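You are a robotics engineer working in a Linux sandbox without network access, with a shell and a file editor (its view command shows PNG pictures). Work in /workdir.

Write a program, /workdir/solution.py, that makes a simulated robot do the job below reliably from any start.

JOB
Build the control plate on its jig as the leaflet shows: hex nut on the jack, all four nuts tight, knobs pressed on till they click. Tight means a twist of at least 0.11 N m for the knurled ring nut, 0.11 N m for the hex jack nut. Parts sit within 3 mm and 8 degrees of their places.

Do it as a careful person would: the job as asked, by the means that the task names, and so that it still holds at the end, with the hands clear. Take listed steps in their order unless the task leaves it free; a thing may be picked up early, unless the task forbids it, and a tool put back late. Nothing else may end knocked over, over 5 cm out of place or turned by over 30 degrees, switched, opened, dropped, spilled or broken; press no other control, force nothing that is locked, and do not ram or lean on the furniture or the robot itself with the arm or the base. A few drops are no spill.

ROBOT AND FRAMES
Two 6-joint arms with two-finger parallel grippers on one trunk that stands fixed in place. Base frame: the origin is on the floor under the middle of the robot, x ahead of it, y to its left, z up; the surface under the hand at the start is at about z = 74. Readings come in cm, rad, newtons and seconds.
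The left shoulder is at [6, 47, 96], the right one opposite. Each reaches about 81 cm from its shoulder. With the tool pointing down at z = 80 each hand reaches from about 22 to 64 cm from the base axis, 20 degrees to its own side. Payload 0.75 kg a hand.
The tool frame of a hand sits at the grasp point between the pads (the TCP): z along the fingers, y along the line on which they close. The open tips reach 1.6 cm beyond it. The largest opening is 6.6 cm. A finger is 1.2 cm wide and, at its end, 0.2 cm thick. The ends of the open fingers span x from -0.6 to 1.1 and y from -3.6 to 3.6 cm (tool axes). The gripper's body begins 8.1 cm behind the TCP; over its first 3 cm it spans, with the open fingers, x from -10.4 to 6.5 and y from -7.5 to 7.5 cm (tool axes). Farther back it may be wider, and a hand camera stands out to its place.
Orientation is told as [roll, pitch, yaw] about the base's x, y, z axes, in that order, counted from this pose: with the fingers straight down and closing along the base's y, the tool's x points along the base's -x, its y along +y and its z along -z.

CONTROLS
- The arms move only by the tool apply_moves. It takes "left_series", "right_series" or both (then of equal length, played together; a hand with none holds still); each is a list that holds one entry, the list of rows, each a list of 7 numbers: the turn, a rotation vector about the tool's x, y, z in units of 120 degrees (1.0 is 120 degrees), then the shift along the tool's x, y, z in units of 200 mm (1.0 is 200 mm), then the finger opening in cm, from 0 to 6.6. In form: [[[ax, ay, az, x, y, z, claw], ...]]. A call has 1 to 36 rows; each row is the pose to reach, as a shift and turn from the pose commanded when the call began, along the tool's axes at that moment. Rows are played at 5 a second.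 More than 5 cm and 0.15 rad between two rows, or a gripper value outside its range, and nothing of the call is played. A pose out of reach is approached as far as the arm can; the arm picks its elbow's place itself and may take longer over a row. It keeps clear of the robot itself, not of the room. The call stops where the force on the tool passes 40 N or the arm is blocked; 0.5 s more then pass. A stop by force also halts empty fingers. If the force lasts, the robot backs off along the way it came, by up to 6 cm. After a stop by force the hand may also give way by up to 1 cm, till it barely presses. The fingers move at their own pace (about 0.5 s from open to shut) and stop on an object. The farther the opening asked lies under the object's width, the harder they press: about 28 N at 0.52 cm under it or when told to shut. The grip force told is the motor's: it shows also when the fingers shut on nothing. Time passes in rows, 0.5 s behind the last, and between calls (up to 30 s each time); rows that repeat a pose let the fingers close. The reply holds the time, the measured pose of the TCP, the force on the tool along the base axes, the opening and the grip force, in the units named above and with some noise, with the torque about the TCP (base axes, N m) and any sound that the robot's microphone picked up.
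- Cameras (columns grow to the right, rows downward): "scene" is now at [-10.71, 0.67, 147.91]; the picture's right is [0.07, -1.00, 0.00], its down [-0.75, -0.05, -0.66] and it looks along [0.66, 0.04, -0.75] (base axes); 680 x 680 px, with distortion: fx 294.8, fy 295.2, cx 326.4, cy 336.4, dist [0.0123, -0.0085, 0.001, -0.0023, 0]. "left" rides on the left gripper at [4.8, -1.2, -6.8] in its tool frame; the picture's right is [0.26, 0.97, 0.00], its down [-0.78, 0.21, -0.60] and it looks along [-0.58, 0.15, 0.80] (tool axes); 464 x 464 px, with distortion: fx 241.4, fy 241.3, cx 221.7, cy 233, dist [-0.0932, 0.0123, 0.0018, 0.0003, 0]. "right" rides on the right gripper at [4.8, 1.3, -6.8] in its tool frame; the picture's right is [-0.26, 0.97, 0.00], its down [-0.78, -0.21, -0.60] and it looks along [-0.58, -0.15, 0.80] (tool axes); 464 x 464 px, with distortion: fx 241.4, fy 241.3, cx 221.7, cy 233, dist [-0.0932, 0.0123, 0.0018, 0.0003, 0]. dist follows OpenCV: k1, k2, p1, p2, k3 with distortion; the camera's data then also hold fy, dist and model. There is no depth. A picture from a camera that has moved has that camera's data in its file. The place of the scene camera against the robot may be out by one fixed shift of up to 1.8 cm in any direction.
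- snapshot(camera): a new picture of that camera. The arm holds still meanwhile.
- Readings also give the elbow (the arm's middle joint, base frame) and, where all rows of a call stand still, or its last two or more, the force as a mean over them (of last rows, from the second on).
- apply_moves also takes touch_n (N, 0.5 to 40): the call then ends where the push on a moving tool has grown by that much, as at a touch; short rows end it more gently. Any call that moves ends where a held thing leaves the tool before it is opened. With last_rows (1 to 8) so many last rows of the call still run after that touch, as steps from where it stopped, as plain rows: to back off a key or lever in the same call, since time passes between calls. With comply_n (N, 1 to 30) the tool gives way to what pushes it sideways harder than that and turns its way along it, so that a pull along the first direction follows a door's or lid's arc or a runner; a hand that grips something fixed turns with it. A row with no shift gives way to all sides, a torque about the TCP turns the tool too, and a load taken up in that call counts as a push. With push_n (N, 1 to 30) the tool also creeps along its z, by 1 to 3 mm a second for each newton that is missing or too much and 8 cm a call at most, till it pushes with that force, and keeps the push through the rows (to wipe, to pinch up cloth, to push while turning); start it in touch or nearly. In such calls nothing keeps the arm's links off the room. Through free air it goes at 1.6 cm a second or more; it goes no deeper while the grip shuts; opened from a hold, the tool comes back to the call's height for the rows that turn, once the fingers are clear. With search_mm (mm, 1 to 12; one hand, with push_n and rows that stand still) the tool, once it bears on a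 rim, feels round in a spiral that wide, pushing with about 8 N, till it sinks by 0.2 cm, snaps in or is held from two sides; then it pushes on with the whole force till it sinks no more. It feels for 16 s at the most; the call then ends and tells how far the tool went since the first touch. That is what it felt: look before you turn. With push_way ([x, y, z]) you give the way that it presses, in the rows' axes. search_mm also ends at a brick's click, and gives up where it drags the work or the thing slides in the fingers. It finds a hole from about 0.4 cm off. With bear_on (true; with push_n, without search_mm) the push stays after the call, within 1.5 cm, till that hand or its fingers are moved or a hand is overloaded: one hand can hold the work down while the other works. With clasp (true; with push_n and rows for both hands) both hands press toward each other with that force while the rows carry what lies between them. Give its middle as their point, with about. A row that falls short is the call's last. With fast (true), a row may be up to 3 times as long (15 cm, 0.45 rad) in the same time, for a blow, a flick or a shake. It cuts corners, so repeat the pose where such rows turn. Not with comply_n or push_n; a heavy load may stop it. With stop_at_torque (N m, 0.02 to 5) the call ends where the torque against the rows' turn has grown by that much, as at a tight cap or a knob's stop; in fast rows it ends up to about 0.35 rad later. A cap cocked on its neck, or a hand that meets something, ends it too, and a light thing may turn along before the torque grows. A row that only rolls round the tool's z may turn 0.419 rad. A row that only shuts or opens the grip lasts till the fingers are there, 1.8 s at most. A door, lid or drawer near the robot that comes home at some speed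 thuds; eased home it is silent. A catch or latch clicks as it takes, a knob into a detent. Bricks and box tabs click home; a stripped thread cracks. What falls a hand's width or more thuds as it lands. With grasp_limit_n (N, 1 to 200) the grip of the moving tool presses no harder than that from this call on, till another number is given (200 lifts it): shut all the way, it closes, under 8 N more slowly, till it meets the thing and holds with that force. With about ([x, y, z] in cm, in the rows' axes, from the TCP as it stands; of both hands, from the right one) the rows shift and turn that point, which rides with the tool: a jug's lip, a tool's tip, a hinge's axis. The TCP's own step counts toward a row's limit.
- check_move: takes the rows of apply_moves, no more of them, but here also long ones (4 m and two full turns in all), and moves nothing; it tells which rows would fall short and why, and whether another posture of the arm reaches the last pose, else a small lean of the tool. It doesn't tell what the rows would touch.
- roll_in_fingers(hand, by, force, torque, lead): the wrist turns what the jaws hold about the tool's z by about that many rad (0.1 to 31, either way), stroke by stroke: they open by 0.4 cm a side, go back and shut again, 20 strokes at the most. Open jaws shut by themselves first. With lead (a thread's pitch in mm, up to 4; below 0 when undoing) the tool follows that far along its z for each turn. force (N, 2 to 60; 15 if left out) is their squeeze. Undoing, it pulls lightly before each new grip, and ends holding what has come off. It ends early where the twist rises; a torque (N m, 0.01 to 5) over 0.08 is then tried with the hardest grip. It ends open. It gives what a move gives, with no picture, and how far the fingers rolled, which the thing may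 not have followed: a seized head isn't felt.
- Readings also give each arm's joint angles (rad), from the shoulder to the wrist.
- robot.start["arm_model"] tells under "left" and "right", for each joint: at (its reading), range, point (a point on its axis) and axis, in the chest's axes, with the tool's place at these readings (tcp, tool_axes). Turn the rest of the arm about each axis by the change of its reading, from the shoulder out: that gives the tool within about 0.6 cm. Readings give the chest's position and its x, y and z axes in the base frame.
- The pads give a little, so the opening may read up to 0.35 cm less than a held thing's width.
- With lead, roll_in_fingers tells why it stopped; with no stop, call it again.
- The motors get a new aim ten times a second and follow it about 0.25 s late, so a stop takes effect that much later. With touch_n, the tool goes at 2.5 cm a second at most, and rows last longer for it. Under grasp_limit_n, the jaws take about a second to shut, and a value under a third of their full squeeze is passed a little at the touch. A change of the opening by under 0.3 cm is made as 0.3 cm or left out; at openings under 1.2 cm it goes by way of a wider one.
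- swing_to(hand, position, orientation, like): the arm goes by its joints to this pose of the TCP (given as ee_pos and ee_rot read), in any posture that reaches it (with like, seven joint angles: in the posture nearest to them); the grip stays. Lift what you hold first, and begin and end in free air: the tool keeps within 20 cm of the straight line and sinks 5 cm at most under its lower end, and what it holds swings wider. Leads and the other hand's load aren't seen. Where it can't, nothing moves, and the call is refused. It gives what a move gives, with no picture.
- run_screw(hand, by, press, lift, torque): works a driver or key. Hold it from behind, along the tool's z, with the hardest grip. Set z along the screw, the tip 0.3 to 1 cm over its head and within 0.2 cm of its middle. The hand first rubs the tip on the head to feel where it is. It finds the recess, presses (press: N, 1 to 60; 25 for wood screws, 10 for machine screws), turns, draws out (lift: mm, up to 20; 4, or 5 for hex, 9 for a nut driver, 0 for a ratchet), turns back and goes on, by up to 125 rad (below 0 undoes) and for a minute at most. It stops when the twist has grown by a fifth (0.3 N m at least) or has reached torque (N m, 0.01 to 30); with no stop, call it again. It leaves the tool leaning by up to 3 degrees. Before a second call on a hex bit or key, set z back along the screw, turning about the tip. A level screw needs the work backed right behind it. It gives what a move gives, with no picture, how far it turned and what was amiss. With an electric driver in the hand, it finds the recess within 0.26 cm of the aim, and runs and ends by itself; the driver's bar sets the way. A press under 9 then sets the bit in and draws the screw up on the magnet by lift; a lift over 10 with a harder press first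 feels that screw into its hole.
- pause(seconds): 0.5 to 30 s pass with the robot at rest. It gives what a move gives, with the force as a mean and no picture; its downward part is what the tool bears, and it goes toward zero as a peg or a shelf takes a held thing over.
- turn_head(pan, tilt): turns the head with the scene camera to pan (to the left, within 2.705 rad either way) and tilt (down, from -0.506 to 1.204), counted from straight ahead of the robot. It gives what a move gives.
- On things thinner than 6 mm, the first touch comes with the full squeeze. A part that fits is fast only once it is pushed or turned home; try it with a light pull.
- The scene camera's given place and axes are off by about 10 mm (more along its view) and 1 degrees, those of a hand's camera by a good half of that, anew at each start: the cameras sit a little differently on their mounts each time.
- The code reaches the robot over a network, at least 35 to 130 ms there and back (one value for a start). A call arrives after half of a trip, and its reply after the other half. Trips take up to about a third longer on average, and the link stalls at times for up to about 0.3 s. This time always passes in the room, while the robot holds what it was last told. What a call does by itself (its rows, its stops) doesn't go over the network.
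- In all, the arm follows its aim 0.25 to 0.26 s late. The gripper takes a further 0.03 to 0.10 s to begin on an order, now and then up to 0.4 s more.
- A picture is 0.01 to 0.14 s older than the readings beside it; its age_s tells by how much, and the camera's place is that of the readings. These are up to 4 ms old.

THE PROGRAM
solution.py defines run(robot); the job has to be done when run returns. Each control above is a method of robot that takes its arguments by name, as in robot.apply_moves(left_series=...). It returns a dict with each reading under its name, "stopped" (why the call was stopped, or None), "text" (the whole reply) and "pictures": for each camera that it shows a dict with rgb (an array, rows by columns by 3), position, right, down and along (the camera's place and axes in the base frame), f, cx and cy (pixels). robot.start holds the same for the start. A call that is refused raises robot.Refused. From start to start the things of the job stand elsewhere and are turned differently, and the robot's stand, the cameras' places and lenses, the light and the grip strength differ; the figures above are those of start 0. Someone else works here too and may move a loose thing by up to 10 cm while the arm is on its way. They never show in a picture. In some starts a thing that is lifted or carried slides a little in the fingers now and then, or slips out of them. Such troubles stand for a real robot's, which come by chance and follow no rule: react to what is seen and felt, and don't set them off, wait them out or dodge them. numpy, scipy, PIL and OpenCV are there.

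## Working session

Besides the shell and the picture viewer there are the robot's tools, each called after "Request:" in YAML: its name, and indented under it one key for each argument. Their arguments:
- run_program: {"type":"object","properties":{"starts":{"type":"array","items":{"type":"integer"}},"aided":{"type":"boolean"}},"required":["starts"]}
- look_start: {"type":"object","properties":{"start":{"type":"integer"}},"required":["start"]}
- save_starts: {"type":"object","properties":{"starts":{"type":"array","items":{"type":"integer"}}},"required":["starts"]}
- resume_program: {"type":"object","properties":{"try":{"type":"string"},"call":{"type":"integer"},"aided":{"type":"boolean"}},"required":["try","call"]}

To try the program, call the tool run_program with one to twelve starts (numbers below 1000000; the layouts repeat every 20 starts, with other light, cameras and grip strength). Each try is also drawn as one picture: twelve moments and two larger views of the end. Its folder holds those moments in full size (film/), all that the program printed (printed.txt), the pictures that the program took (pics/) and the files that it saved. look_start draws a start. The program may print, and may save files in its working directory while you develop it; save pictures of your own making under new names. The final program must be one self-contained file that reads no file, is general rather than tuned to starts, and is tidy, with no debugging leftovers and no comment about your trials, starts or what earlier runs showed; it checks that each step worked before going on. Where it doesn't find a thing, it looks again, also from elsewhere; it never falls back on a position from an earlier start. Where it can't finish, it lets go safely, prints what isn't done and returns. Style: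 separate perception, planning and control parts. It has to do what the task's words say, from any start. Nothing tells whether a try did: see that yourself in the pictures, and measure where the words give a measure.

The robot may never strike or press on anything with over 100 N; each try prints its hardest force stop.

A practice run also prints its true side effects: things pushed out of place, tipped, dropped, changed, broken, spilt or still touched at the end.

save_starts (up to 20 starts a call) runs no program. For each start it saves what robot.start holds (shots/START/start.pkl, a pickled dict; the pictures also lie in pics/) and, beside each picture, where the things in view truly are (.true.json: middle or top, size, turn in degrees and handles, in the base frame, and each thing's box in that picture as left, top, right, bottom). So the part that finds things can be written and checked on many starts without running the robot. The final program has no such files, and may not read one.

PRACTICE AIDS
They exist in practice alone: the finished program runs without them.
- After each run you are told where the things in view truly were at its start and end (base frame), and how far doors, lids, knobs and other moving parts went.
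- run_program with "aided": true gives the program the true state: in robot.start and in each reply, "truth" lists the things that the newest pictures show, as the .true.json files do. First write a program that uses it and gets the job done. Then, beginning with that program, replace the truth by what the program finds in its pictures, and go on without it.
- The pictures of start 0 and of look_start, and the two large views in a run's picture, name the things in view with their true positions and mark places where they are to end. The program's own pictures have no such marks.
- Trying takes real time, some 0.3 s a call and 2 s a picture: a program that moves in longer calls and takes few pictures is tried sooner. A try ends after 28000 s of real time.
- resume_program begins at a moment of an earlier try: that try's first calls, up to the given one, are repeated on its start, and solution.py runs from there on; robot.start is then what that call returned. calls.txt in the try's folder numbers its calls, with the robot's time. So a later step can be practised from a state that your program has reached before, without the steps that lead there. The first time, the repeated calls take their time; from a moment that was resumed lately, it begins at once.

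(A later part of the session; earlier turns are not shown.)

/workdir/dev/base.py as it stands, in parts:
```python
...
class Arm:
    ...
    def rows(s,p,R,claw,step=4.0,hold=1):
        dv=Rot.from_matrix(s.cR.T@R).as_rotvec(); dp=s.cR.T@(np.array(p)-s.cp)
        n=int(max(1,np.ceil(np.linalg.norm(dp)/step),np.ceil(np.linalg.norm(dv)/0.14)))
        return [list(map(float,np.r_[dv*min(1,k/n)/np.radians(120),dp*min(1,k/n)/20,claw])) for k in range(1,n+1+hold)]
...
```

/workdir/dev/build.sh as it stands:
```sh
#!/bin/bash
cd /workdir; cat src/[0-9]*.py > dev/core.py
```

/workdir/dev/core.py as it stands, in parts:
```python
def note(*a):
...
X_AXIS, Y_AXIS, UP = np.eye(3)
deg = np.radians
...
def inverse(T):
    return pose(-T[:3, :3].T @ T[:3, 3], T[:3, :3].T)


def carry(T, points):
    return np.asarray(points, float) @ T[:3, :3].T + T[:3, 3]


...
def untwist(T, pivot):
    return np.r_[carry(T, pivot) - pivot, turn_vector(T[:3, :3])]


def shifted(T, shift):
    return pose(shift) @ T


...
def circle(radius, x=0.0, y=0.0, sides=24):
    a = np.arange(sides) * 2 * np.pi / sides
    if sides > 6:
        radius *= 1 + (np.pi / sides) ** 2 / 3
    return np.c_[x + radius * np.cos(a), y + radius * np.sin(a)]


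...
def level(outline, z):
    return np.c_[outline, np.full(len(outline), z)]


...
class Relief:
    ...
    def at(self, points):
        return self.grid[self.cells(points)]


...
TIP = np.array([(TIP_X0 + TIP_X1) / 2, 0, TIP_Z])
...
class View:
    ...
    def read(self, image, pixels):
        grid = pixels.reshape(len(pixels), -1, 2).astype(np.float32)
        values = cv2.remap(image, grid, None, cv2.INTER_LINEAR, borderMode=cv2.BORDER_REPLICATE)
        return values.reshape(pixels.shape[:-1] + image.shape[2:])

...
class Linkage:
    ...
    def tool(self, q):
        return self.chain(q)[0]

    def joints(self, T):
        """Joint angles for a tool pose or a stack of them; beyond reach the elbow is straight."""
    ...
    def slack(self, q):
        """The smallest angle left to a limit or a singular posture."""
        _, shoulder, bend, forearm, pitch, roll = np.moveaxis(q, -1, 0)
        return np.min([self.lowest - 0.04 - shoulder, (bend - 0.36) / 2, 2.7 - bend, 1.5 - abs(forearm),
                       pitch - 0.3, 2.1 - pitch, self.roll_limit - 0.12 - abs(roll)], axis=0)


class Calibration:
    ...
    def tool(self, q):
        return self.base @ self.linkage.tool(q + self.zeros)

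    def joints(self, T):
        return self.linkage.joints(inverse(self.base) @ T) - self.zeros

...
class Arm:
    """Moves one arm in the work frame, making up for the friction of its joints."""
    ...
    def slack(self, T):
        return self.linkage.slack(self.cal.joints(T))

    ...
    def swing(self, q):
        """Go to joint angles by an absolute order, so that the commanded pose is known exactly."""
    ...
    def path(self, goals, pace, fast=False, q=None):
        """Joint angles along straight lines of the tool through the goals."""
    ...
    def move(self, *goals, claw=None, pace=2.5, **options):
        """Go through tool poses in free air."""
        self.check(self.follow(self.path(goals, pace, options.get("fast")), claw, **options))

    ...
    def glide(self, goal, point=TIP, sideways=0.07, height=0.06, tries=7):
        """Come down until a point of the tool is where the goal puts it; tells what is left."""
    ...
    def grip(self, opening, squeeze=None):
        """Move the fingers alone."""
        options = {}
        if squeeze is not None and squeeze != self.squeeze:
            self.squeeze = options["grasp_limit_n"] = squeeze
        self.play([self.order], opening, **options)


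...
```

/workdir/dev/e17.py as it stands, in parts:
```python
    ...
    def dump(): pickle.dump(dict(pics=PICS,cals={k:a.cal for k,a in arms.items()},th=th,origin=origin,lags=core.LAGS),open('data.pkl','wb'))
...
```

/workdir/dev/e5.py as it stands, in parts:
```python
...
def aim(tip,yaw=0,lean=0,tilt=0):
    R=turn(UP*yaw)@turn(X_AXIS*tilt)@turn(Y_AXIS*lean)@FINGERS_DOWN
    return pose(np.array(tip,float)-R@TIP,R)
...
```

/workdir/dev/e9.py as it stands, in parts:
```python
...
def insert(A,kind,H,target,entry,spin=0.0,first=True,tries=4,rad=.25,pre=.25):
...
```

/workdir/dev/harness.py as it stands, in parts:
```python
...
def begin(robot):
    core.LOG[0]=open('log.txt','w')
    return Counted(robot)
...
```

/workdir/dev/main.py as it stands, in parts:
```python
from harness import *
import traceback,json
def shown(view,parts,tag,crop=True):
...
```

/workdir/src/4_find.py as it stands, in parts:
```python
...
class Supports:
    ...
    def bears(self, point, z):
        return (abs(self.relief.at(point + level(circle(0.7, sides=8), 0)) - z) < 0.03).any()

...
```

```bash
cd /workdir; python3 - <<'E'
p='src/4_find.py'; s=open(p).read()
s=s.replace("return (abs(self.relief.at(point + level(circle(0.7, sides=8), 0)) - z) < 0.03).any()","return (abs(self.relief.at(point + level(circle(0.7, sides=8), 0)) - z) < 0.03).sum() >= 3")
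open(p,'w').write(s)
E
dev/build.sh; python3 -c "import threadpoolctl; print('tpc')"; sed -i 's/^import traceback,json/import traceback,json\ncv2.setNumThreads(1)/' dev/main.py; cat > dev/lg.sh <<'E'
#!/bin/bash
# usage: lg.sh RUN_START [from-call] [to-call] [exclude]
cd /workdir; R=$(ls -d runs/*$1 | tail -1); awk -v a=${2:-0} -v b=${3:-99999} '{ if ($1 ~ /^\[[0-9]+\]$/) n=substr($1,2,length($1)-2)+0; if (n>=a && n<=b) print }' $R/log.txt | grep -Ev "${4:-station|CHECKPOINT}" | sed -e 's/  */ /g' -e 's/\[ /[/g' | cut -c1-${W:-200}
E
chmod +x dev/lg.sh; cat dev/mont.py
```

```text
import sys, cv2, numpy as np
def mont(ims, cols):
    h=max(i.shape[0] for i in ims); w=max(i.shape[1] for i in ims)
    rows=(len(ims)+cols-1)//cols
    o=np.zeros((rows*h,cols*w,3),np.uint8)
    for k,i in enumerate(ims):
        o[k//cols*h:k//cols*h+i.shape[0],k%cols*w:k%cols*w+i.shape[1]]=i
    return o
if __name__=='__main__':
    out=sys.argv[1]; cols=int(sys.argv[2]); sc=float(sys.argv[3])
    ims=[]
    for f in sys.argv[4:]:
        i=cv2.imread(f); i=cv2.resize(i,None,fx=sc,fy=sc,interpolation=cv2.INTER_CUBIC if sc>1 else cv2.INTER_AREA)
        cv2.putText(i,f.split('/')[-1][:-4],(4,14),0,0.5,(0,255,255),1)
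        ims.append(i)
    cv2.imwrite(out,mont(ims,cols))Traceback (most recent call last):
  File "<string>", line 1, in <module>
    import threadpoolctl; print('tpc')
    ^^^^^^^^^^^^^^^^^^^^
ModuleNotFoundError: No module named 'threadpoolctl'
```

Request:
run_program:
  starts: [15,12,0]

```text
start 15: the program ran to its end; ended at 545 s after 341 calls; force stops 0; side effects: cp washer2 is still touched; picture: runs/027_start15/film.png
truly, at the start (base frame, cm): control pot middle [32.2, 4.2, 75.6], turned -60.0 degrees; control pot middle [28.6, -13.4, 75.6], turned -144.0 degrees; control pot middle [34.3, -6.5, 75.6], turned 109.0 degrees; jack socket middle [34.2, 20.1, 75.5], turned 22.0 degrees; bare control plate middle [52.0, -10.0, 75.8], turned -90.0 degrees; brass washer middle [37.4, -25.9, 75.7], turned 90.0 degrees; brass washer middle [41.8, -25.9, 75.7], turned 90.0 degrees; brass washer middle [46.2, -25.9, 75.7], turned 90.0 degrees; brass washer middle [50.6, -25.9, 75.7], turned 90.0 degrees; knurled ring nut middle [37.4, -31.5, 75.8], turned 90.0 degrees; knurled ring nut middle [41.8, -31.5, 75.8], turned 90.0 degrees; knurled ring nut middle [46.2, -31.5, 75.8], turned 90.0 degrees; hex jack nut middle [50.6, -31.5, 75.8], turned 90.0 degrees; cream dome knob middle [31.4, -0.3, 74.9], turned -91.0 degrees; cream dome knob middle [39.6, 9.7, 74.9], turned -68.0 degrees; cream dome knob middle [25.0, 5.8, 74.9], turned -26.0 degrees
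truly, at the end (base frame, cm): control pot middle [39.3, -3.7, 77.4], turned -90.0 degrees; control pot middle [39.3, -7.9, 77.4], turned -89.0 degrees; control pot middle [39.4, -12.1, 77.4], turned -91.0 degrees; jack socket middle [40.0, -16.3, 76.3], turned -90.0 degrees; bare control plate middle [40.0, -10.1, 77.2], turned -90.0 degrees; brass washer middle [37.6, -27.1, 90.7], turned 91.0 degrees; brass washer middle [23.7, -0.6, 74.1], turned 69.0 degrees; knurled ring nut middle [37.4, -31.5, 75.8], turned 90.0 degrees; knurled ring nut middle [41.8, -31.5, 75.8], turned 90.0 degrees; knurled ring nut middle [46.2, -31.5, 75.8], turned 90.0 degrees; hex jack nut middle [50.6, -31.5, 75.8], turned 90.0 degrees; cream dome knob middle [31.4, -0.3, 74.9], turned -91.0 degrees; cream dome knob middle [39.6, 9.7, 74.9], turned -68.0 degrees; cream dome knob middle [25.0, 5.8, 74.9], turned -26.0 degrees; red pickup middle [28.5, 27.5, 75.0], turned -87.0 degrees; white box left front ear middle [28.9, 44.6, 74.1], turned to -0.0 degrees (shut 90.0, open 0.0)
truly, parts that move: white box left front ear turns from 90 (shut) to 0 (open) degrees: -0 at the start, -0 to -0 on the way, -0 at the end
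FAILED at 6 Trouble('the washer cannot be set down as it is held')

start 12: the program ran to its end; ended at 1845 s after 1225 calls; force stops 0; side effects: none; picture: runs/027_start12/film.png
truly, at the start (base frame, cm): control pot middle [30.5, -1.4, 75.6], turned 99.0 degrees; control pot middle [25.1, -7.3, 75.6], turned -85.0 degrees; control pot middle [51.4, 21.9, 75.6], turned -19.0 degrees; jack socket middle [40.4, 19.0, 75.5], turned -23.0 degrees; bare control plate middle [52.0, 0.0, 75.8], turned -90.0 degrees; brass washer middle [37.4, -15.9, 75.7], turned 90.0 degrees; brass washer middle [41.8, -15.9, 75.7], turned 90.0 degrees; brass washer middle [46.1, -17.6, 74.6], turned 91.0 degrees; brass washer middle [50.7, -18.2, 74.6], turned 89.0 degrees; knurled ring nut middle [37.4, -21.5, 75.8], turned 90.0 degrees; knurled ring nut middle [41.8, -21.5, 75.8], turned 90.0 degrees; knurled ring nut middle [46.2, -21.5, 75.8], turned 90.0 degrees; hex jack nut middle [50.6, -21.5, 75.8], turned 90.0 degrees; cream dome knob middle [30.8, 23.7, 74.9], turned -116.0 degrees; cream dome knob middle [44.6, 23.3, 74.9], turned -19.0 degrees; cream dome knob middle [29.2, 6.2, 74.9], turned 116.0 degrees
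truly, at the end (base frame, cm): control pot middle [39.3, -2.1, 77.4], turned -92.0 degrees; control pot middle [39.3, 6.3, 77.4], turned -92.0 degrees; control pot middle [39.3, 2.1, 77.4], turned -91.0 degrees; bare control plate middle [40.0, 0.0, 77.1], turned -90.0 degrees; brass washer middle [39.9, 2.1, 77.3], turned -14.0 degrees; brass washer middle [39.9, 6.3, 77.3], turned -67.0 degrees; brass washer middle [40.0, -2.1, 77.3], turned 69.0 degrees; knurled ring nut middle [40.0, -2.1, 77.6], turned 124.0 degrees; knurled ring nut middle [40.0, 6.3, 77.6], turned 139.0 degrees; cream dome knob middle [40.0, 2.1, 78.9], turned -128.0 degrees; cream dome knob middle [40.0, -2.1, 78.9], turned -47.0 degrees; cream dome knob middle [40.0, 6.3, 78.9], turned 120.0 degrees; red pickup middle [28.5, 37.5, 75.0], turned -87.0 degrees; yellow lead middle [33.5, -37.5, 74.2]; blue pickup middle [36.5, 37.5, 75.0], turned -94.0 degrees; blue lead middle [33.5, -49.0, 74.2]
truly, parts that move: white box left front ear turns from 90 (shut) to 0 (open) degrees: -0 at the start, -0 to -0 on the way, -0 at the end

start 0: the program ran to its end; ended at 449 s after 275 calls; force stops 0; side effects: cp washer1 is still touched; cp washer1 does not stay where it was left; picture: runs/027_start0/film.png
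truly, at the start (base frame, cm): control pot middle [29.2, 15.0, 75.6], turned -15.0 degrees; control pot middle [29.8, -6.3, 75.6], turned 106.0 degrees; control pot middle [49.1, 36.2, 75.6], turned 136.0 degrees; jack socket middle [51.9, 22.1, 75.5], turned 4.0 degrees; bare control plate middle [52.0, 10.0, 75.8], turned -90.0 degrees; brass washer middle [37.3, -6.0, 75.7], turned 95.0 degrees; brass washer middle [41.8, -5.9, 75.7], turned 90.0 degrees; brass washer middle [47.1, -7.5, 74.6], turned 99.0 degrees; brass washer middle [50.6, -5.9, 75.7], turned 90.0 degrees; knurled ring nut middle [37.4, -11.5, 75.8], turned 90.0 degrees; knurled ring nut middle [41.8, -11.5, 75.8], turned 90.0 degrees; knurled ring nut middle [46.2, -11.5, 75.8], turned 90.0 degrees; hex jack nut middle [50.6, -11.5, 75.8], turned 90.0 degrees; cream dome knob middle [27.9, 20.5, 74.9], turned 30.0 degrees; cream dome knob middle [34.7, 24.0, 74.9], turned 161.0 degrees; cream dome knob middle [30.3, 5.9, 74.9], turned 87.0 degrees
truly, at the end (base frame, cm): control pot middle [39.3, 16.3, 77.4], turned -87.0 degrees; control pot middle [39.3, 12.1, 77.4], turned -87.0 degrees; control pot middle [39.3, 7.9, 77.4], turned -87.0 degrees; jack socket middle [40.0, 3.8, 76.3], turned -90.0 degrees; bare control plate middle [40.0, 10.1, 77.2], turned -90.0 degrees; brass washer middle [25.9, -1.6, 86.9], turned 96.0 degrees; brass washer middle [41.8, -5.9, 75.7], turned 90.0 degrees; brass washer middle [47.1, -7.5, 74.6], turned 99.0 degrees; brass washer middle [50.6, -5.9, 75.7], turned 90.0 degrees; knurled ring nut middle [46.2, -11.5, 75.8], turned 90.0 degrees; hex jack nut middle [50.6, -11.5, 75.8], turned 90.0 degrees; cream dome knob middle [27.9, 20.5, 74.9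], turned 30.0 degrees; cream dome knob middle [34.7, 24.0, 74.9], turned 161.0 degrees; cream dome knob middle [30.3, 5.9, 74.9], turned 87.0 degrees; blue lead middle [33.5, -39.0, 74.2]; yellow lead middle [33.5, -27.5, 74.2]
FAILED at 5 Trouble('the washer does not go into its place')
```

```bash
cd /workdir; dev/lg.sh 027_start0 60 | grep -v "^ " | grep -v found | head -90
```

```text
[62] plan pot 0.002 left [-10.643 5.662 -0.001] 0.016 False True [0. 6.3 1.8]
[64] seen pot 0.623 [-0.017 -0.014 -0.001 0. -0. 0.007]
[71] grip [-0.003 -0.071 0.002] 0.720 28.200 [-10.662 5.734 1.46 ]
[72] held pot 0.635 0.638 [0.02 -0.022 -0.007 -0.01 -0.015 -0.002]
[75] held pot 0.728 0.723 [0.001 -0.002 0.006 0.001 0.002 0.001]
[81] gate 2.480 [0.014 -0. 2.523] 2.340 [0.078 -0.038 2.34 ] [1.2 -2.3 3.3]
[82] home 1.800 [-0.024 0.029 2.043] [-1.6 1.6 2.9]
[83] home 1.800 [-0.027 0.027 1.795] [-0.6 1.2 6.6]
[87] put pot 0.744 [-0.04 6.301 1.824] [-0.007 0.006 -0.008]
[87] STEP 1 pot
[87] plan pot 0.018 left [-10.862 -16.481 0. ] 0.006 False True [0. 2.1 1.8]
[89] plan pot 0.018 left [-10.818 -16.484 -0.002] 0.024 False True [0. 2.1 1.8]
[91] seen pot 0.710 [0.001 -0.013 -0.003 0. 0. 0.005]
[100] grip [-0.052 0.048 -0.126] 0.720 28.100 [-10.769 -16.52 1.583]
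[101] held pot 0.709 0.713 [-0.01 -0.003 -0.007 0.001 -0.001 0.014]
[105] held pot 0.726 0.726 [0.006 -0.003 -0.001 0.001 -0.007 -0.005]
[115] gate 2.480 [-0.124 0.001 2.771] 2.372 [-0.088 0.021 2.233] [0. 2. 2.]
[117] home 1.800 [-0.088 0.02 1.864] [-3.7 6.1 2. ]
[119] home 1.800 [-0.048 0.005 1.795] [2.8 -3.2 5.6]
[123] put pot 0.719 [-0.027 2.106 1.795] [0.008 -0.004 -0.014]
[123] STEP 2 pot
[123] plan pot 0.034 left [8.668 25.818 0.001] 0.008 False True [0. -2.1 1.8]
[125] plan pot 0.034 left [8.681 25.768 0.001] 0.026 False True [0. -2.1 1.8]
[127] seen pot 0.713 [0.018 0.018 0.001 0. -0. 0.004]
[136] grip [0.076 0.012 0.034] 0.720 27.600 [8.617 25.795 1.449]
[137] held pot 0.681 0.681 [-0.013 0.011 -0.001 0.013 -0.008 0.01 ]
[140] held pot 0.730 0.733 [-0.015 -0.015 0.02 -0.01 0.005 0.001]
[150] gate 2.480 [-0.036 0.035 2.428] 2.359 [0.004 0.082 2.087] [3. -2.9 1.1]
[152] home 1.800 [0.02 0.059 1.8 ] [-4.5 3.6 4.2]
[156] put pot 0.732 [0.028 -2.06 1.796] [0.008 -0.009 0.009]
[156] STEP 3 jack
[156] plan jack 0.001 left [11.952 12.138 0. ] 0.010 False True [0. -6.3 0.78]
[158] plan jack 0.001 left [11.963 12.158 -0. ] 0.022 False True [0. -6.3 0.78]
[160] seen jack 0.684 [0.004 -0.005 -0. -0. -0.001 0.023]
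[164] grip [-0.081 -0.025 0.001] 0.720 28.200 [12.08 12.082 2.41 ]
[165] held jack 0.723 0.725 [0.011 -0.023 0.011 0.002 -0.005 0.005]
[168] held jack 0.688 0.645 [0.001 0.018 -0.006 0.009 -0.001 -0.003]
[177] gate 1.640 [0.08 -0.037 1.609] 1.599 [-0.01 0.192 1.047] [3.1 -4.4 2.2]
[179] home 0.780 [-0.026 0.16 0.828] [-6.8 10.6 1.7]
[183] put jack 0.745 [0.02 -6.382 0.783] [-0.03 -0.008 -0.008]
[183] STEP 4 plate
[183] plan plate 0.029 left [12. 0. 1.7] 3.000 False True [0. 0. 3.08]
[185] seen plate 0.880 [0.038 0.03 0.019 -0.002 -0. -0.001]
[190] grip [-0.008 -0.025 -0.056] 3.530 27.800 [11.986 -0.045 1.604]
[191] held plate 0.889 0.888 [-0.047 -0. 0.012 0. -0.001 0.004]
[194] held plate 0.828 0.827 [-0.002 0.006 0.005 0.001 0.001 -0. ]
[199] gate 4.980 [0.013 -0.049 5.07 ] 4.801 [0.013 -0.016 4.801] [-1.5 0.9 1.9]
[209] gate 3.880 [-0.118 0.126 3.819] 3.779 [-0.065 0.126 3.458] [-3.6 4.8 1.6]
[210] home 3.080 [-0.066 0.119 3.19 ] [-4.6 6.3 2.1]
[211] home 3.080 [-0.065 0.099 3.05 ] [-4.6 5.9 2.5]
[215] put plate 0.916 [-0.028 0.122 3.109] [0.004 -0.003 -0. ]
[215] STEP 5 washer
[215] plan washer 0.712 left [-2.638 -15.989 1.601] 8.998 False True [0. 6.3 3.28]
[217] plan washer 0.713 left [-2.652 -15.981 1.6 ] 9.002 False True [0. 6.3 3.28]
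[219] seen washer 0.743 [0.031 -0.033 0.004 -0. -0. 0.001]
[223] grip [-0.016 -0.077 0.043] 1.660 28.300 [-2.532 -16.151 1.486]
[224] held washer 0.773 0.805 [0.005 0.006 0.005 -0.012 -0.006 -0.001]
[225] TROUBLE the washer cannot be set down as it is held
[228] held washer 0.726 0.724 [-0.005 0.007 0.008 -0.007 -0.002 0. ]
[237] home 0.197 [0.039 -0.236 1.211] [-0.8 1.4 1.6]
[238] home 0.197 [0.029 -0.226 1.191] [-1. 1. 1.4]
[240] held washer 0.758 0.694 [0.001 0.001 0.004 -0.002 0.001 0. ]
[249] home 0.200 [-0.024 -0.035 1.154] [-0.2 2.4 3. ]
[250] home 0.200 [-0.034 -0.025 1.144] [-2. 3.4 3.2]
[252] held washer 0.790 0.738 [0.002 0.002 0.003 0. 0.001 0. ]
[261] home 0.205 [-0.053 0.087 1.123] [-0.8 3. 2.2]
[262] home 0.205 [-0.065 0.104 1.104] [-1.3 3.4 1.8]
[264] held washer 0.742 0.709 [-0.002 0.002 0.001 -0.003 -0.001 -0. ]
[273] home 0.204 [-0.082 0.028 1.194] [0.2 1. 1.7]
[274] home 0.204 [-0.092 0.038 1.174] [0. 1.2 2.8]
[275] FAILED Traceback (most recent call last):
core.Trouble: the washer cannot be set down as it is held

During handling of the above exception, another exception occurred:

Traceback (most recent call last):
core.Trouble: the washer does not go into its place
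```

```bash
cd /workdir; dev/lg.sh 027_start15 225 | grep -v "^ " | head -70
```

```text
[228] put jack 0.704 [0.014 -6.279 0.869] [0.006 -0.002 -0.004]
[228] STEP 4 plate
[228] plan plate 0.034 right [12. 0. 1.7] 3.000 False True [0. 0. 3.08]
[230] seen plate 0.888 [0.017 -0.009 -0.003 -0.001 -0. 0. ]
[235] grip [-0.02 -0.042 0.003] 3.540 25.500 [11.974 0.177 1.5 ]
[236] held plate 0.871 0.871 [-0.043 -0.02 -0.038 -0.002 -0. -0. ]
[239] held plate 0.863 0.863 [0. -0.001 -0.007 0.003 -0.002 0. ]
[244] gate 4.980 [0.015 -0.014 5.032] 4.755 [-0.069 -0.05 4.755] [-5.4 -4.7 1.4]
[248] gate 3.880 [0.026 0.005 3.956] 3.727 [0.036 0.001 3.727] [-4.2 -5.2 1.6]
[249] home 3.080 [0.079 0.053 3.435] [-3.4 -3.7 2.2]
[250] home 3.080 [0.079 0.042 3.105] [-4.1 -4.9 2.8]
[254] put plate 0.889 [0.081 0.055 3.094] [-0.004 -0.003 -0.001]
[254] STEP 5 washer
[254] plan washer 0.413 right [-2.596 -15.884 1.601] 0.003 False True [0. 6.3 3.28]
[256] found [-2.596 -15.884 0. ] [('washer', [1.8, -15.9, 1.6], 0, 0, 0.75, 1.08), ('ring nut', [1.8, -21.5, 1.6], 1, 0, 0.75, 0.99), ('washer', [-2.6, -15.9, 1.6], 0, 0, 0.78, 1.15), ('ring nut', [-2
[256] plan washer 0.413 right [-2.592 -15.893 1.6 ] 0.002 False True [0. 6.3 3.28]
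[258] seen washer 0.664 [0.008 0.014 0.002 0. -0. 0.002]
[263] grip [-0.095 0.027 -0.038] 1.700 26.200 [-2.534 -15.838 1.459]
[264] held washer 0.691 0.696 [-0.006 0.003 0.006 0.009 -0.002 -0. ]
[267] held washer 0.679 0.688 [0.01 -0.012 0.013 0.009 -0.001 -0. ]
[270] gate 4.980 [-0.026 0.03 5.085] 4.505 [-0.182 -0.147 4.505] [-4.9 -6. 1.9]
[279] gate 3.880 [-0.11 -0.145 4.017] 3.827 [-0.111 -0.16 3.571] [-5.2 -8.5 1.6]
[281] home 3.507 [-0.041 -0.072 3.468] [-2.3 -3.4 1.1]
[285] put washer 0.765 [-0.03 6.21 3.332] [0.015 -0.012 0. ]
[285] STEP 6 washer
[285] plan washer 0.415 right [6.211 -15.893 1.6 ] 0.002 False True [0. 2.1 3.28]
[287] found [6.211 -15.893 0. ] [('washer', [10.6, -15.9, 1.6], 0, 0, 0.74, 1.08), ('ring nut', [6.2, -21.5, 1.6], 0, 0, 0.73, 1.07), ('ring nut', [1.8, -21.5, 1.6], -1, 0, 0.78, 1.21), ('washer', [6.
[287] plan washer 0.415 right [6.205 -15.909 1.6 ] 0.003 False True [0. 2.1 3.28]
[289] seen washer 0.732 [-0.002 0.033 0. 0. -0. -0. ]
[294] grip [0.013 -0.002 0.018] 1.700 25.900 [6.291 -15.855 1.411]
[295] held washer 0.729 0.745 [0.008 -0.037 0.009 0.008 -0.003 -0. ]
[296] TROUBLE the washer cannot be set down as it is held
[299] held washer 0.694 0.703 [-0.001 -0.011 0.01 0.012 0. -0. ]
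[307] home 0.222 [-0.218 -0.127 0.504] [-0.7 -1.5 2.9]
[308] home 0.222 [-0.218 -0.137 0.494] [-0.4 -1.2 1.8]
[312] put washer 0.072 [-14.985 10.331 0.272] [0. -0. -0.]
[312] plan washer 0.391 right [-14.985 10.331 0.272] 0.000 False True [0. 2.1 3.28]
[314] found [-14.985 10.331 0. ] [('knob', [-15.0, 15.9, -0.0], -2, 0, 0.74, 1.39), ('knob', [-8.6, 9.7, -0.0], 0, 0, 0.74, 0.98), ('washer', [-16.4, 9.4, 0.0], 0, 0, 0.85, 1.28)]
[314] plan washer 0.604 right [-16.373 9.425 0. ] 0.000 True True [0. 2.1 3.28]
[316] seen washer 0.625 [-0.005 0.01 0.001 0. -0. 0. ]
[324] TROUBLE the fingers did not get down round the washer
[326] plan washer 0.416 right [1.788 -15.916 1.602] 0.001 False True [0. 2.1 3.28]
[328] found [1.788 -15.916 0. ] [('ring nut', [1.8, -21.5, 1.6], 0, 0, 0.71, 1.04), ('ring nut', [-2.6, -21.5, 1.6], 0, 0, 0.81, 1.23)]
[328] plan washer 0.416 right [1.788 -15.916 1.602] 0.001 False True [0. 2.1 3.28]
[330] seen washer 0.785 [0.056 0.044 0. 0. -0. 0.001]
[338] grip [0.062 0.009 0.039] 1.670 26.300 [1.782 -15.846 1.383]
[339] held washer 0.724 0.740 [-0.013 -0.031 0.009 0.011 -0.009 -0.001]
[340] TROUBLE the washer cannot be set down as it is held
[341] FAILED Traceback (most recent call last):
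core.Trouble: the washer cannot be set down as it is held

During handling of the above exception, another exception occurred:

Traceback (most recent call last):
core.Trouble: the washer cannot be set down as it is held
```

```bash
cd /workdir; dev/lg.sh 027_start12 0 99999 station | grep -E "STEP|TROUBLE|CHECKPOINT s|TEXT" | cut -c1-150 | awk '{printf "%s | ", $0} END {print ""}' | cut -c1-2500; dev/lg.sh 027_start12 | grep -A44 "STEP 9 " | grep -v found
```

```text
[58] CHECKPOINT s 0 t None cpu 24.173 | [58] STEP 0 pot | [92] CHECKPOINT s 1 t None cpu 26.324 | [92] STEP 1 pot | [118] CHECKPOINT s 2 t None cpu 28.305 | [118] STEP 2 pot | [143] CHECKPOINT s 3 t None cpu 30.264 | [143] STEP 3 jack | [176] TROUBLE the jack cannot be set down as it is held | [228] CHECKPOINT s 4 t None cpu 34.631 | [228] STEP 4 plate | [262] CHECKPOINT s 5 t None cpu 36.289 | [262] STEP 5 washer | [306] CHECKPOINT s 6 t None cpu 39.148 | [306] STEP 6 washer | [336] CHECKPOINT s 7 t None cpu 41.490 | [336] STEP 7 washer | [374] CHECKPOINT s 8 t None cpu 43.394 | [374] STEP 8 washer | [398] CHECKPOINT s 9 t None cpu 45.270 | [398] STEP 9 ring nut | [563] TEXT left stopped in row 11 (left hand): the torque grew by the amount asked; the commanded pose is now the measured one ["left joints allow a t | [567] CHECKPOINT s 10 t 889.800 cpu 50.068 | [567] STEP 10 ring nut | [749] TEXT left stopped in row 7 (left hand): the torque grew by the amount asked; the commanded pose is now the measured one ["left joints allow a tu | [753] CHECKPOINT s 11 t 1156.800 cpu 55.273 | [753] STEP 11 ring nut | [908] TEXT right stopped in row 15 (right hand): the torque grew by the amount asked; the commanded pose is now the measured one ["right joints allow  | [912] CHECKPOINT s 12 t 1392.400 cpu 59.653 | [912]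 STEP 12 hex nut | [1064] TEXT right stopped in row 7 (right hand): the torque grew by the amount asked; the commanded pose is now the measured one ["right joints allow  | [1075] TEXT right stopped in row 3 (right hand): the torque grew by the amount asked; the commanded pose is now the measured one ["right joints allow  | [1079] CHECKPOINT s 13 t 1627.000 cpu 64.620 | [1079] STEP 13 knob | [1124] TEXT left None ["left joints allow a turn about the tool's z of: [3.142, -2.793]", 'heard: snap'] | [1128] CHECKPOINT s 14 t None cpu 66.806 | [1128] STEP 14 knob | [1172] TEXT left None ["left joints allow a turn about the tool's z of: [2.618, -3.316]", 'heard: snap'] | [1176] CHECKPOINT s 15 t None cpu 68.717 | [1176] STEP 15 knob | [1219] TEXT right None ["right joints allow a turn about the tool's z of: [2.793, -3.142]", 'heard: snap'] | [1223] CHECKPOINT s 16 t None cpu 70.518 | 
[398] STEP 9 ring nut
[398] plan ring nut 0.548 right [1.792 -21.508 1.6 ] 15.996 False True [0. 6.3 3.65]
[400] plan ring nut 0.548 right [1.8 -21.51 1.601] 16.004 False True [0. 6.3 3.65]
[402] seen ring nut 0.732 [0.049 0.033 0.004 0. -0. 0. ]
[407] grip [0.029 0.039 0.054] 1.560 29.000 [2.02 -21.294 1.634]
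[408] held ring nut 0.669 0.671 [0.034 0.008 0.022 0.002 -0.001 -0. ]
[411] held ring nut 0.767 0.751 [-0.015 0.008 -0.001 -0.002 -0.005 0.003]
[413] held ring nut 0.731 0.736 [-0.003 -0.004 0.001 -0.003 -0.002 0.002]
[422] gate 4.980 [-0.051 -0.04 5.287] 5.067 [0.117 -0.115 4.589] [5.4 6.7 1.3]
[427] home 3.650 [0.01 -0.023 3.915] [-10.4 -14.1 2.2]
[429] home 3.650 [0.049 0.065 3.853] [-1.9 -3. 5.8]
[431] home 3.650 [0.046 0.122 3.781] [-3.2 -3.3 6.9]
[433] home 3.650 [0.025 0.146 3.722] [-10. -13.6 5.4]
[437] put ring nut 0.714 [-0.009 6.303 3.861] [-0.001 0. 0. ]
[449] regrip [0.018 0.029 0.131] 1.580 [-0.004 6.092 3.754]
[453] stroke False 5.200 5.200 None 2.637 [0.01 -0.03 0. ] [0.213 6.184 3.665] [-1.2 0.9 2.9] 1.580
[456] nut 0.614 [-0.007 6.249 3.73 ] 0.439 0.009
[465] regrip [0.003 -0.058 -0.055] 1.560 [0.014 6.16 3.736]
[469] stroke False 5.200 10.400 None 2.630 [-0.08 -0.01 0.03] [0.054 6.268 3.683] [1.4 -2.3 5.6] 1.560
[472] nut 0.596 [-0.031 6.239 3.686] 0.979 0.002
[479] regrip [0.012 0.064 -0.006] 1.560 [0.085 6.053 3.669]
[483] stroke False 5.200 15.600 None 2.628 [-0.08 0.03 0.08] [0.21 6.244 3.595] [1.2 -1.2 3.9] 1.560
[486] nut 0.541 [-0.04 6.307 3.645] 0.894 0.007
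[497] regrip [0.044 -0.047 -0.109] 1.560 [-0.032 6.209 3.732]
[501] stroke False 5.200 20.800 None 2.630 [-0.19 -0.12 0.04] [0.023 6.316 3.661] [-0.9 1.4 3. ] 1.560
[504] nut 0.544 [-0.056 6.284 3.553] 0.758 -0.013
[515] regrip [-0.127 -0.042 -0.124] 1.560 [0.045 6.217 3.666]
[519] stroke True 5.200 26.000 None 2.625 [-0.13 -0.02 0.06] [0.111 6.261 3.582] [-2.4 2.3 4. ] 1.560
[522] nut 0.454 [-0.055 6.313 3.462] 0.509 -0.037
[529] regrip [0.058 -0.019 0.007] 1.560 [-0.023 6.193 3.504]
[533] stroke True 5.200 31.200 None 2.624 [-0.1 0.05 0.08] [0.159 6.238 3.46 ] [3. -5.3 10.6] 1.560
[536] nut 0.626 [-0.039 6.286 3.341] 0.301 0.002
[543] regrip [0.011 0.051 -0.048] 1.560 [-0.004 6.107 3.568]
[547] stroke True 5.200 36.400 None 2.629 [-0.27 -0.11 0.04] [0.193 6.197 3.475] [-3.9 4.4 4.4] 1.560
[550] nut 0.595 [-0.031 6.267 3.311] 0.073 0.001
[561] regrip [0.148 -0.012 0.093] 1.600 [-0.018 6.13 3.439]
[563] TEXT left stopped in row 11 (left hand): the torque grew by the amount asked; the commanded pose is now the measured one ["left joints allow a turn about the tool's z of: [4.363, -1.571]", 'stop
[563] stroke True 5.200 41.600 stopped in row 11 (left hand): the torque grew by the amount asked; the commanded pose is now the measured one -1.332 [-0.15 -0.1 -0.11] [-0.183 6.232 3.477] [-3.5 3.7 0
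[566] nut 0.689 [-0.015 6.277 3.401] 0.496 0.005
[567] STEP 10 ring nut
[567] plan ring nut 0.077 right [6.23 -21.511 1.6 ] 6.001 False True [0. 2.1 3.65]
[573] plan ring nut 0.077 right [6.214 -21.499 1.601] 6.004 False True [0. 2.1 3.65]
[575] seen ring nut 0.708 [0.033 0.006 0.002 0. -0. -0.004]
```

```bash
cd /workdir; dev/lg.sh 027_start12 575 1130 | grep -E "stroke|nut 0|press|knob|regrip" | grep -v "held\|seen\|plan\|found" | sed 's/stopped in row \([0-9]*\).*measured one/STOP\1/' | cut -c1-130 | grep -v regrip; dev/lg.sh 027_start12 140 180 | grep -v found; python3 dev/mont.py v/m.png 8 0.55 $(ls runs/027_start12/o*_nut.jpg)
```

```text
[606] put ring nut 0.709 [0.024 2.131 3.848] [0.009 0. 0.004]
[620] stroke False 5.200 5.200 None 2.627 [-0.33 -0.07 0.06] [0.131 2.07 3.829] [-2.4 4. 2.7] 1.560
[623] nut 0.702 [-0.004 2.118 3.796] 1.002 -0.017
[637] stroke False 5.200 10.400 None 2.634 [0.15 0.09 0.02] [0.059 2.041 3.705] [3.2 -5.7 7.4] 1.560
[640] nut 0.581 [-0.024 2.082 3.716] 0.858 -0.003
[651] stroke False 5.200 15.600 None 2.625 [0.06 0.1 0.05] [0.047 2.065 3.554] [2.3 -2.5 6.5] 1.560
[654] nut 0.530 [-0.034 2.058 3.612] 0.852 0.002
[667] stroke False 5.200 20.800 None 2.628 [-0.01 0.09 0.08] [0.05 2.125 3.503] [7.4 -7. 4.2] 1.580
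[670] nut 0.593 [-0.054 2.121 3.572] 1.110 -0.006
[685] stroke False 5.200 26.000 None 2.623 [0.19 0.19 0.04] [0.142 1.994 3.337] [1.5 -2.4 10.5] 1.660
[688] nut 0.505 [-0.046 2.099 3.444] 0.450 -0.012
[703] stroke True 5.200 31.200 None 2.626 [-0.18 0. 0.09] [-0.036 2.107 3.309] [0.5 -3.5 10.4] 1.660
[706] nut 0.516 [-0.064 2.093 3.422] 0.364 -0.023
[715] stroke True 5.200 36.400 None 2.633 [0.13 0.16 0.05] [0.142 2.059 3.509] [2.7 -4.9 5.6] 1.580
[718] nut 0.680 [-0.06 2.109 3.33 ] 0.412 0.000
[733] stroke True 5.200 41.600 None 2.631 [0. 0.13 0.07] [0.12 2.085 3.342] [7.4 -7.6 4.1] 1.660
[736] nut 0.634 [-0.063 2.115 3.315] 0.319 -0.018
[749] stroke True 5.200 46.800 STOP7 -1.868 [0.16 0.14 -0.09] [-0.113 1.963 3.572] [8.4 -10.8 5.
[752] nut 0.655 [-0.053 2.097 3.333] 0.310 0.008
[791] put ring nut 0.699 [0.033 -2.09 3.878] [0.014 -0.016 0.001]
[801] stroke False 5.200 5.200 None 2.578 [0.08 -0.15 0.02] [0.061 -1.88 3.791] [-2.9 -2.8 5.3] 1.560
[804] nut 0.723 [0.028 -2.061 3.839] 0.943 -0.003
[815] stroke False 5.200 10.400 None 2.582 [-0.07 0.04 0.08] [0.07 -2.021 3.784] [-2.5 -2.3 4.4] 1.580
[818] nut 0.657 [0.049 -2.061 3.787] 0.704 0.006
[832] stroke False 5.200 15.600 None 2.583 [-0.03 -0.02 0.05] [0.107 -1.944 3.653] [0.3 1.9 8. ] 1.580
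[835] nut 0.701 [0.043 -2.042 3.703] 0.233 -0.003
[847] stroke False 5.200 20.800 None 2.582 [0.15 -0.06 -0.03] [0.053 -1.852 3.576] [-0.1 -2. 8.2] 1.600
[850] nut 0.660 [0.038 -2.047 3.664] 0.044 -0.025
[863] stroke False 5.200 26.000 None 2.573 [0. -0.09 0.02] [0.097 -1.81 3.555] [-0.4 1.2 4.2] 1.560
[866] nut 0.608 [0.04 -2.054 3.565] 0.561 0.011
[877] stroke True 5.200 31.200 None 2.574 [0.09 0. -0.02] [0.084 -1.988 3.46 ] [-3.5 -4.2 4.7] 1.560
[880] nut 0.699 [0.045 -2.044 3.469] 0.277 0.023
[892] stroke True 5.200 36.400 None 2.573 [-0.24 0.18 0.05] [0.128 -1.805 3.49 ] [3.7 4.5 8.7] 1.560
[895] nut 0.584 [0.031 -2.023 3.405] 0.081 0.010
[908] stroke True 5.200 41.600 STOP15 -0.875 [-0.19 0.16 -0.06] [0.013 -2.12 3.45 ] [3.2 4.6 1.
[911] nut 0.639 [0.027 -2.083 3.324] 0.644 0.001
[957] put hex nut 0.603 [0.04 -6.292 3.892] [-0.014 -0.014 0. ]
[965] stroke False 4.873 4.873 None 2.581 [-0.11 -0.05 -0.02] [0.048 -6.152 3.812] [4.5 3.7 4. ] 1.420
[968] nut 0.778 [0.01 -6.232 3.859] 0.855 0.006
[979] stroke False 4.194 9.067 None 2.572 [0.04 -0.21 0.06] [0.108 -6.138 3.754] [-5.1 -6.5 3.3] 1.420
[982] nut 0.689 [0.042 -6.209 3.801] 0.425 -0.016
[992] stroke False 4.182 13.249 None 2.585 [-0.03 0.11 0.01] [0.078 -6.065 3.725] [1.7 1.3 9.5] 1.400
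[995] nut 0.710 [0.055 -6.193 3.813] 0.438 0.006
[1008] stroke False 4.195 17.444 None 2.577 [-0.16 0.14 0.04] [0.189 -6.154 3.982] [-1.1 -1.3 7.4] 1.400
[1011] nut 0.724 [0.058 -6.17 3.766] 0.182 -0.025
[1024] stroke False 4.169 21.614 None 2.593 [0.13 -0.06 0.04] [0.104 -6.179 3.737] [-1.6 -2.9 9.4] 1.400
[1027] nut 0.685 [0.074 -6.184 3.724] 0.503 -0.000
[1038] stroke False 4.187 25.800 None 2.577 [0.09 -0.18 0.07] [0.138 -6.224 3.662] [-8.2 -9.7 3.1] 1.400
[1041] nut 0.746 [0.069 -6.172 3.651] 0.288 0.003
[1052] stroke True 4.192 29.993 None 2.577 [0.03 -0.04 0.03] [0.163 -6.134 3.463] [-5.2 -7.7 9.6] 1.420
[1055] nut 0.661 [0.097 -6.185 3.619] 0.612 0.015
[1064] stroke True 4.207 34.200 STOP7 1.667 [0.16 -0.06 -0.05] [-0.072 -6.209 3.539] [-0.4 0.3 
[1067] nut 0.509 [0.01 -6.2 3.595] 0.404 -0.066
[1075] stroke True 5.034 39.234 STOP3 -2.166 [0.16 -0.08 0.06] [0.107 -6.305 3.534] [-1.5 -0.3 
[1078] nut 0.600 [0.03 -6.283 3.472] 0.589 0.067
[1079] STEP 13 knob
[1112] put knob 0.551 [0.023 6.25 4.065] [-0.029 -0.035 -0.007]
[1117] press [-0.068 6.361 5.929] [-5.1 7. 2.9] None False
[1118] press [-0.081 6.383 5.929] [-8. 9.1 3.6] None False
[1119] press [-0.071 6.373 5.919] [-3.3 3.6 6.3] None False
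[1120] press [-0.025 6.33 5.909] [-1.1 -0.1 10.1] None False
[1121] press [-0.038 6.342 5.909] [-0.7 0.5 10.8] None False
[1122] press [-0.052 6.354 5.909] [-6.8 8.1 11.9] None False
[1123] press [-0.039 6.343 5.889] [2.5 -4.2 16.7] None False
[1124] press [-0.05 6.359 5.806] [-0.9 0.9 17. ] None True
[1128] knob 0.569 [0.026 6.265 3.991]
[1128] STEP 14 knob
[143] put pot 0.755 [-0.001 -2.076 1.801] [0.015 0.01 -0.021]
[143] STEP 3 jack
[143] plan jack 0.894 left [0.386 19.059 -0.001] 11.988 False True [0. -6.3 0.78]
[147] plan jack 0.896 left [0.363 19.05 -0.001] 11.983 False True [0. -6.3 0.78]
[149] seen jack 0.651 [0.023 0.025 0.001 0. -0. 0.004]
[157] grip [-0.005 -0.012 0.035] 0.700 28.700 [0.172 19.087 2.478]
[158] held jack 0.657 0.671 [-0.013 0.045 -0.009 0.001 -0.004 0.03 ]
[161] held jack 0.588 0.613 [-0.01 -0.008 -0.002 0.004 0.003 -0.01 ]
[170] gate 1.640 [0.035 -0.114 1.588] 1.598 [-0.043 0.053 1.482] [3.4 -2.2 6. ]
[172] home 0.780 [0.006 -0.169 1.5 ] [1.6 -1.1 8.1]
[174] home 0.780 [0.022 -0.228 1.503] [-9.4 15.5 3.8]
[176] held jack 0.557 0.655 [-0.073 0.295 0.085 0.13 0.034 0.119]
[176] TROUBLE the jack cannot be set down as it is held
[180] held jack 0.686 0.696 [0.012 -0.006 -0.009 0.012 -0.008 0.01 ]
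```

View /workdir/v/m.png

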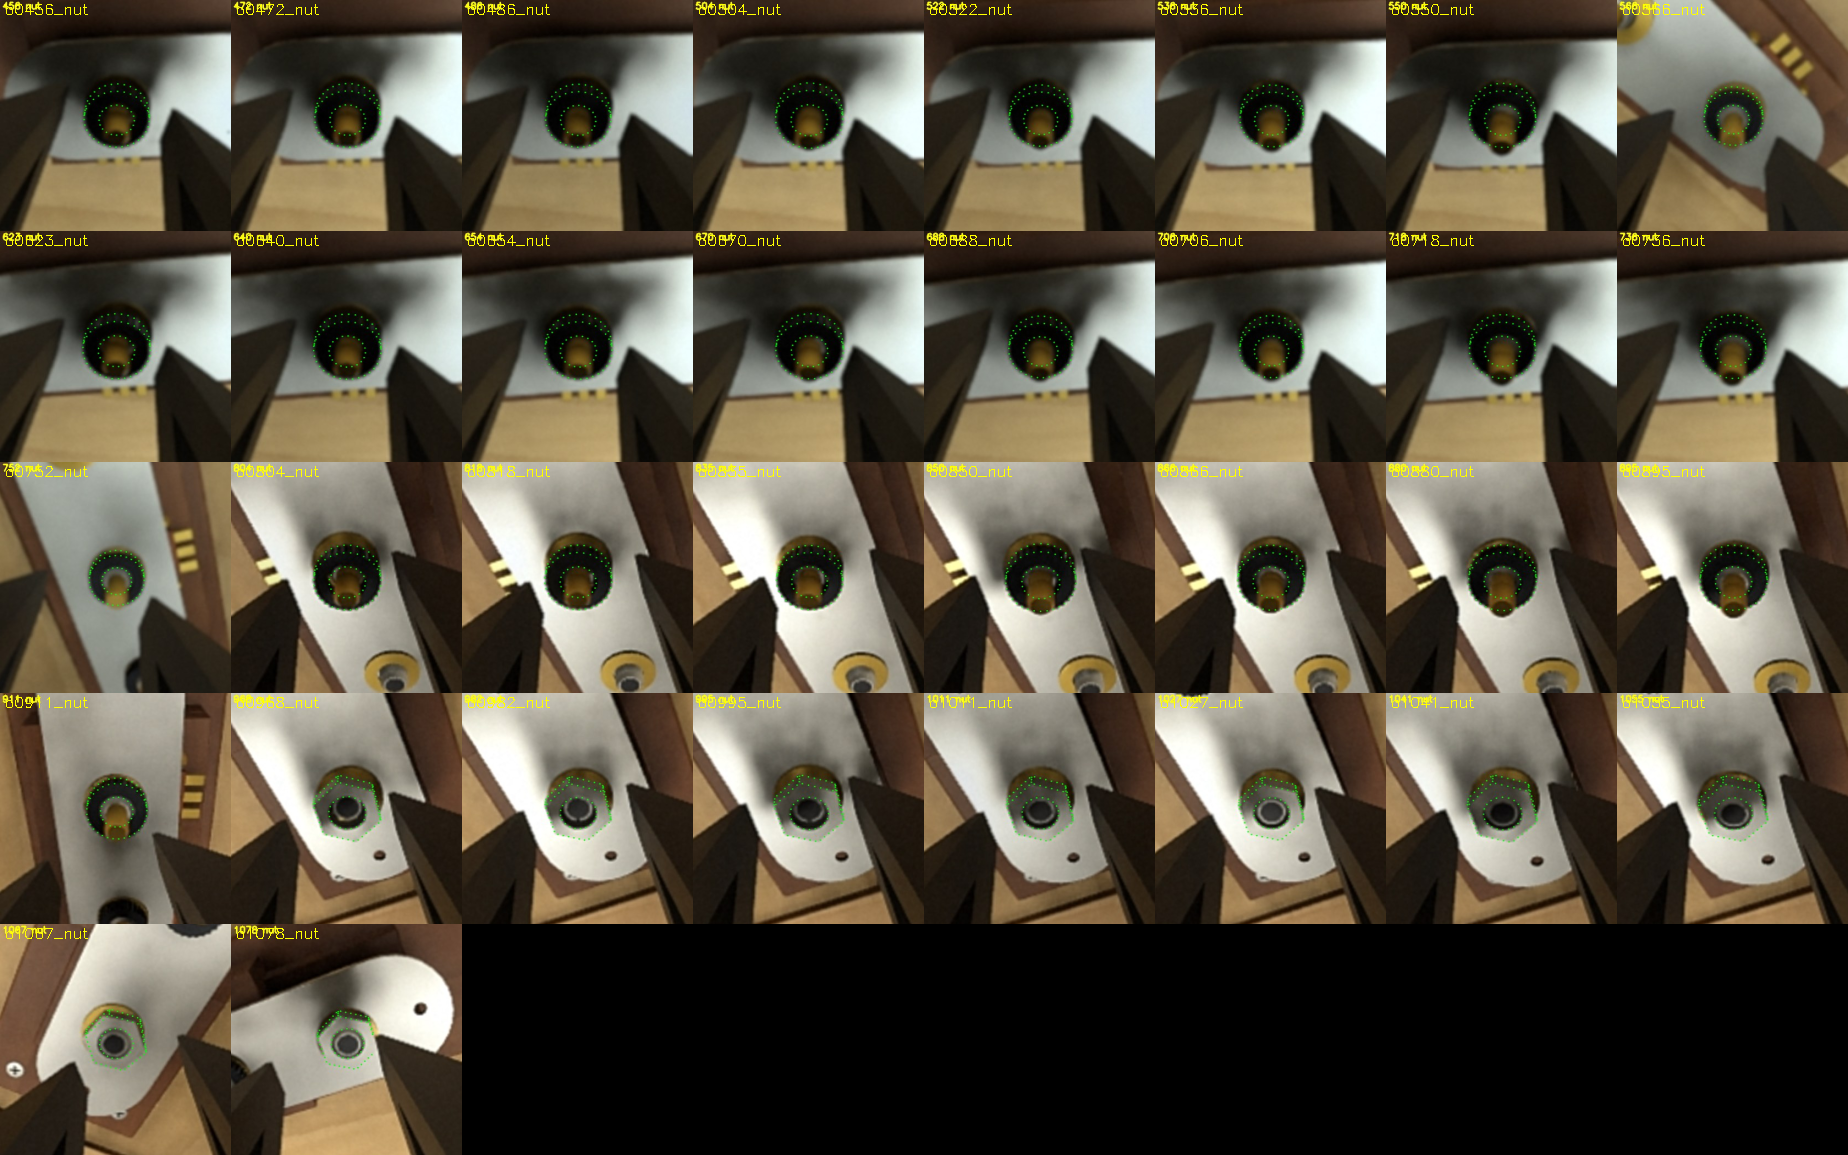

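```bash
cd /workdir; cat > dev/e19.py <<'E'
from harness import *
from e5 import aim
def run(robot):
    robot=begin(robot); s=int(os.getcwd().split('start')[-1]); arms={k:Arm(robot,k) for k in('left','right')}
    for k,A in arms.items():
        g=1 if k=='left' else -1
        A.swing(A.cal.joints(aim((27,36*g,96),deg(-30*g))))
    if s==0:
        A=arms['right']; A.grip(3.4); first=True
        for x,y in((22,0),(24,0),(26,0),(28,0),(24,-15)):
            for lean in(-20,0,20):
                out=[]
                for yaw in(-90,-45,0,45,90,135,180):
                    back=inverse(A.linkage.tool(A.order)); rows=[]; Z=np.arange(4,-.5,-.3)
                    for z in Z:
                        st=untwist(back@aim((x,y,74+z),deg(yaw),deg(lean)),np.zeros(3)); rows.append([*map(float,st[3:]/deg(120)),*map(float,st[:3]/20),3.4])
                    r=robot.check_move(right_series=[rows])
                    if first: note(list(r.keys())); first=False
                    note(x,y,lean,yaw,r['text'].replace('\n',' | '))
        return
    rng=np.random.default_rng(s); recs=[]
    for k,A in arms.items():
        g=1 if k=='left' else -1
        A.grip(3)
        for i in range(16):
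            r=rng.uniform(42,59); h=-g*rng.uniform(.5,.95); yaw=h+rng.uniform(-2,2)
            G=aim((6+r*np.cos(h),47*g+r*np.sin(h),83),yaw)
            if A.slack(shifted(G,UP*2))<0: continue
            A.move(shifted(G,UP*2),pace=4,fast=True); A.move(shifted(G,UP*.7),pace=.8)
            play=A.play
            def rec(*a,**kw):
                q0,o0,t0=A.q.copy(),A.order.copy(),A.tip; z=play(*a,**kw); recs.append((k,i,q0,o0,A.q.copy(),A.order.copy(),A.lag.copy(),A.play_used.copy(),(carry(G,TIP)-t0),(carry(G,TIP)-A.tip))); return z
            A.play=rec; A.glide(G); del A.play
        A.move(aim((27,36*g,96),deg(-30*g)),pace=4,fast=True)
    pickle.dump(recs,open('recs.pkl','wb'))
E
cat > solution.py <<'E'
import sys; sys.path.insert(0,'/workdir/dev')
from e19 import run
E
```

```text
(no output)
```

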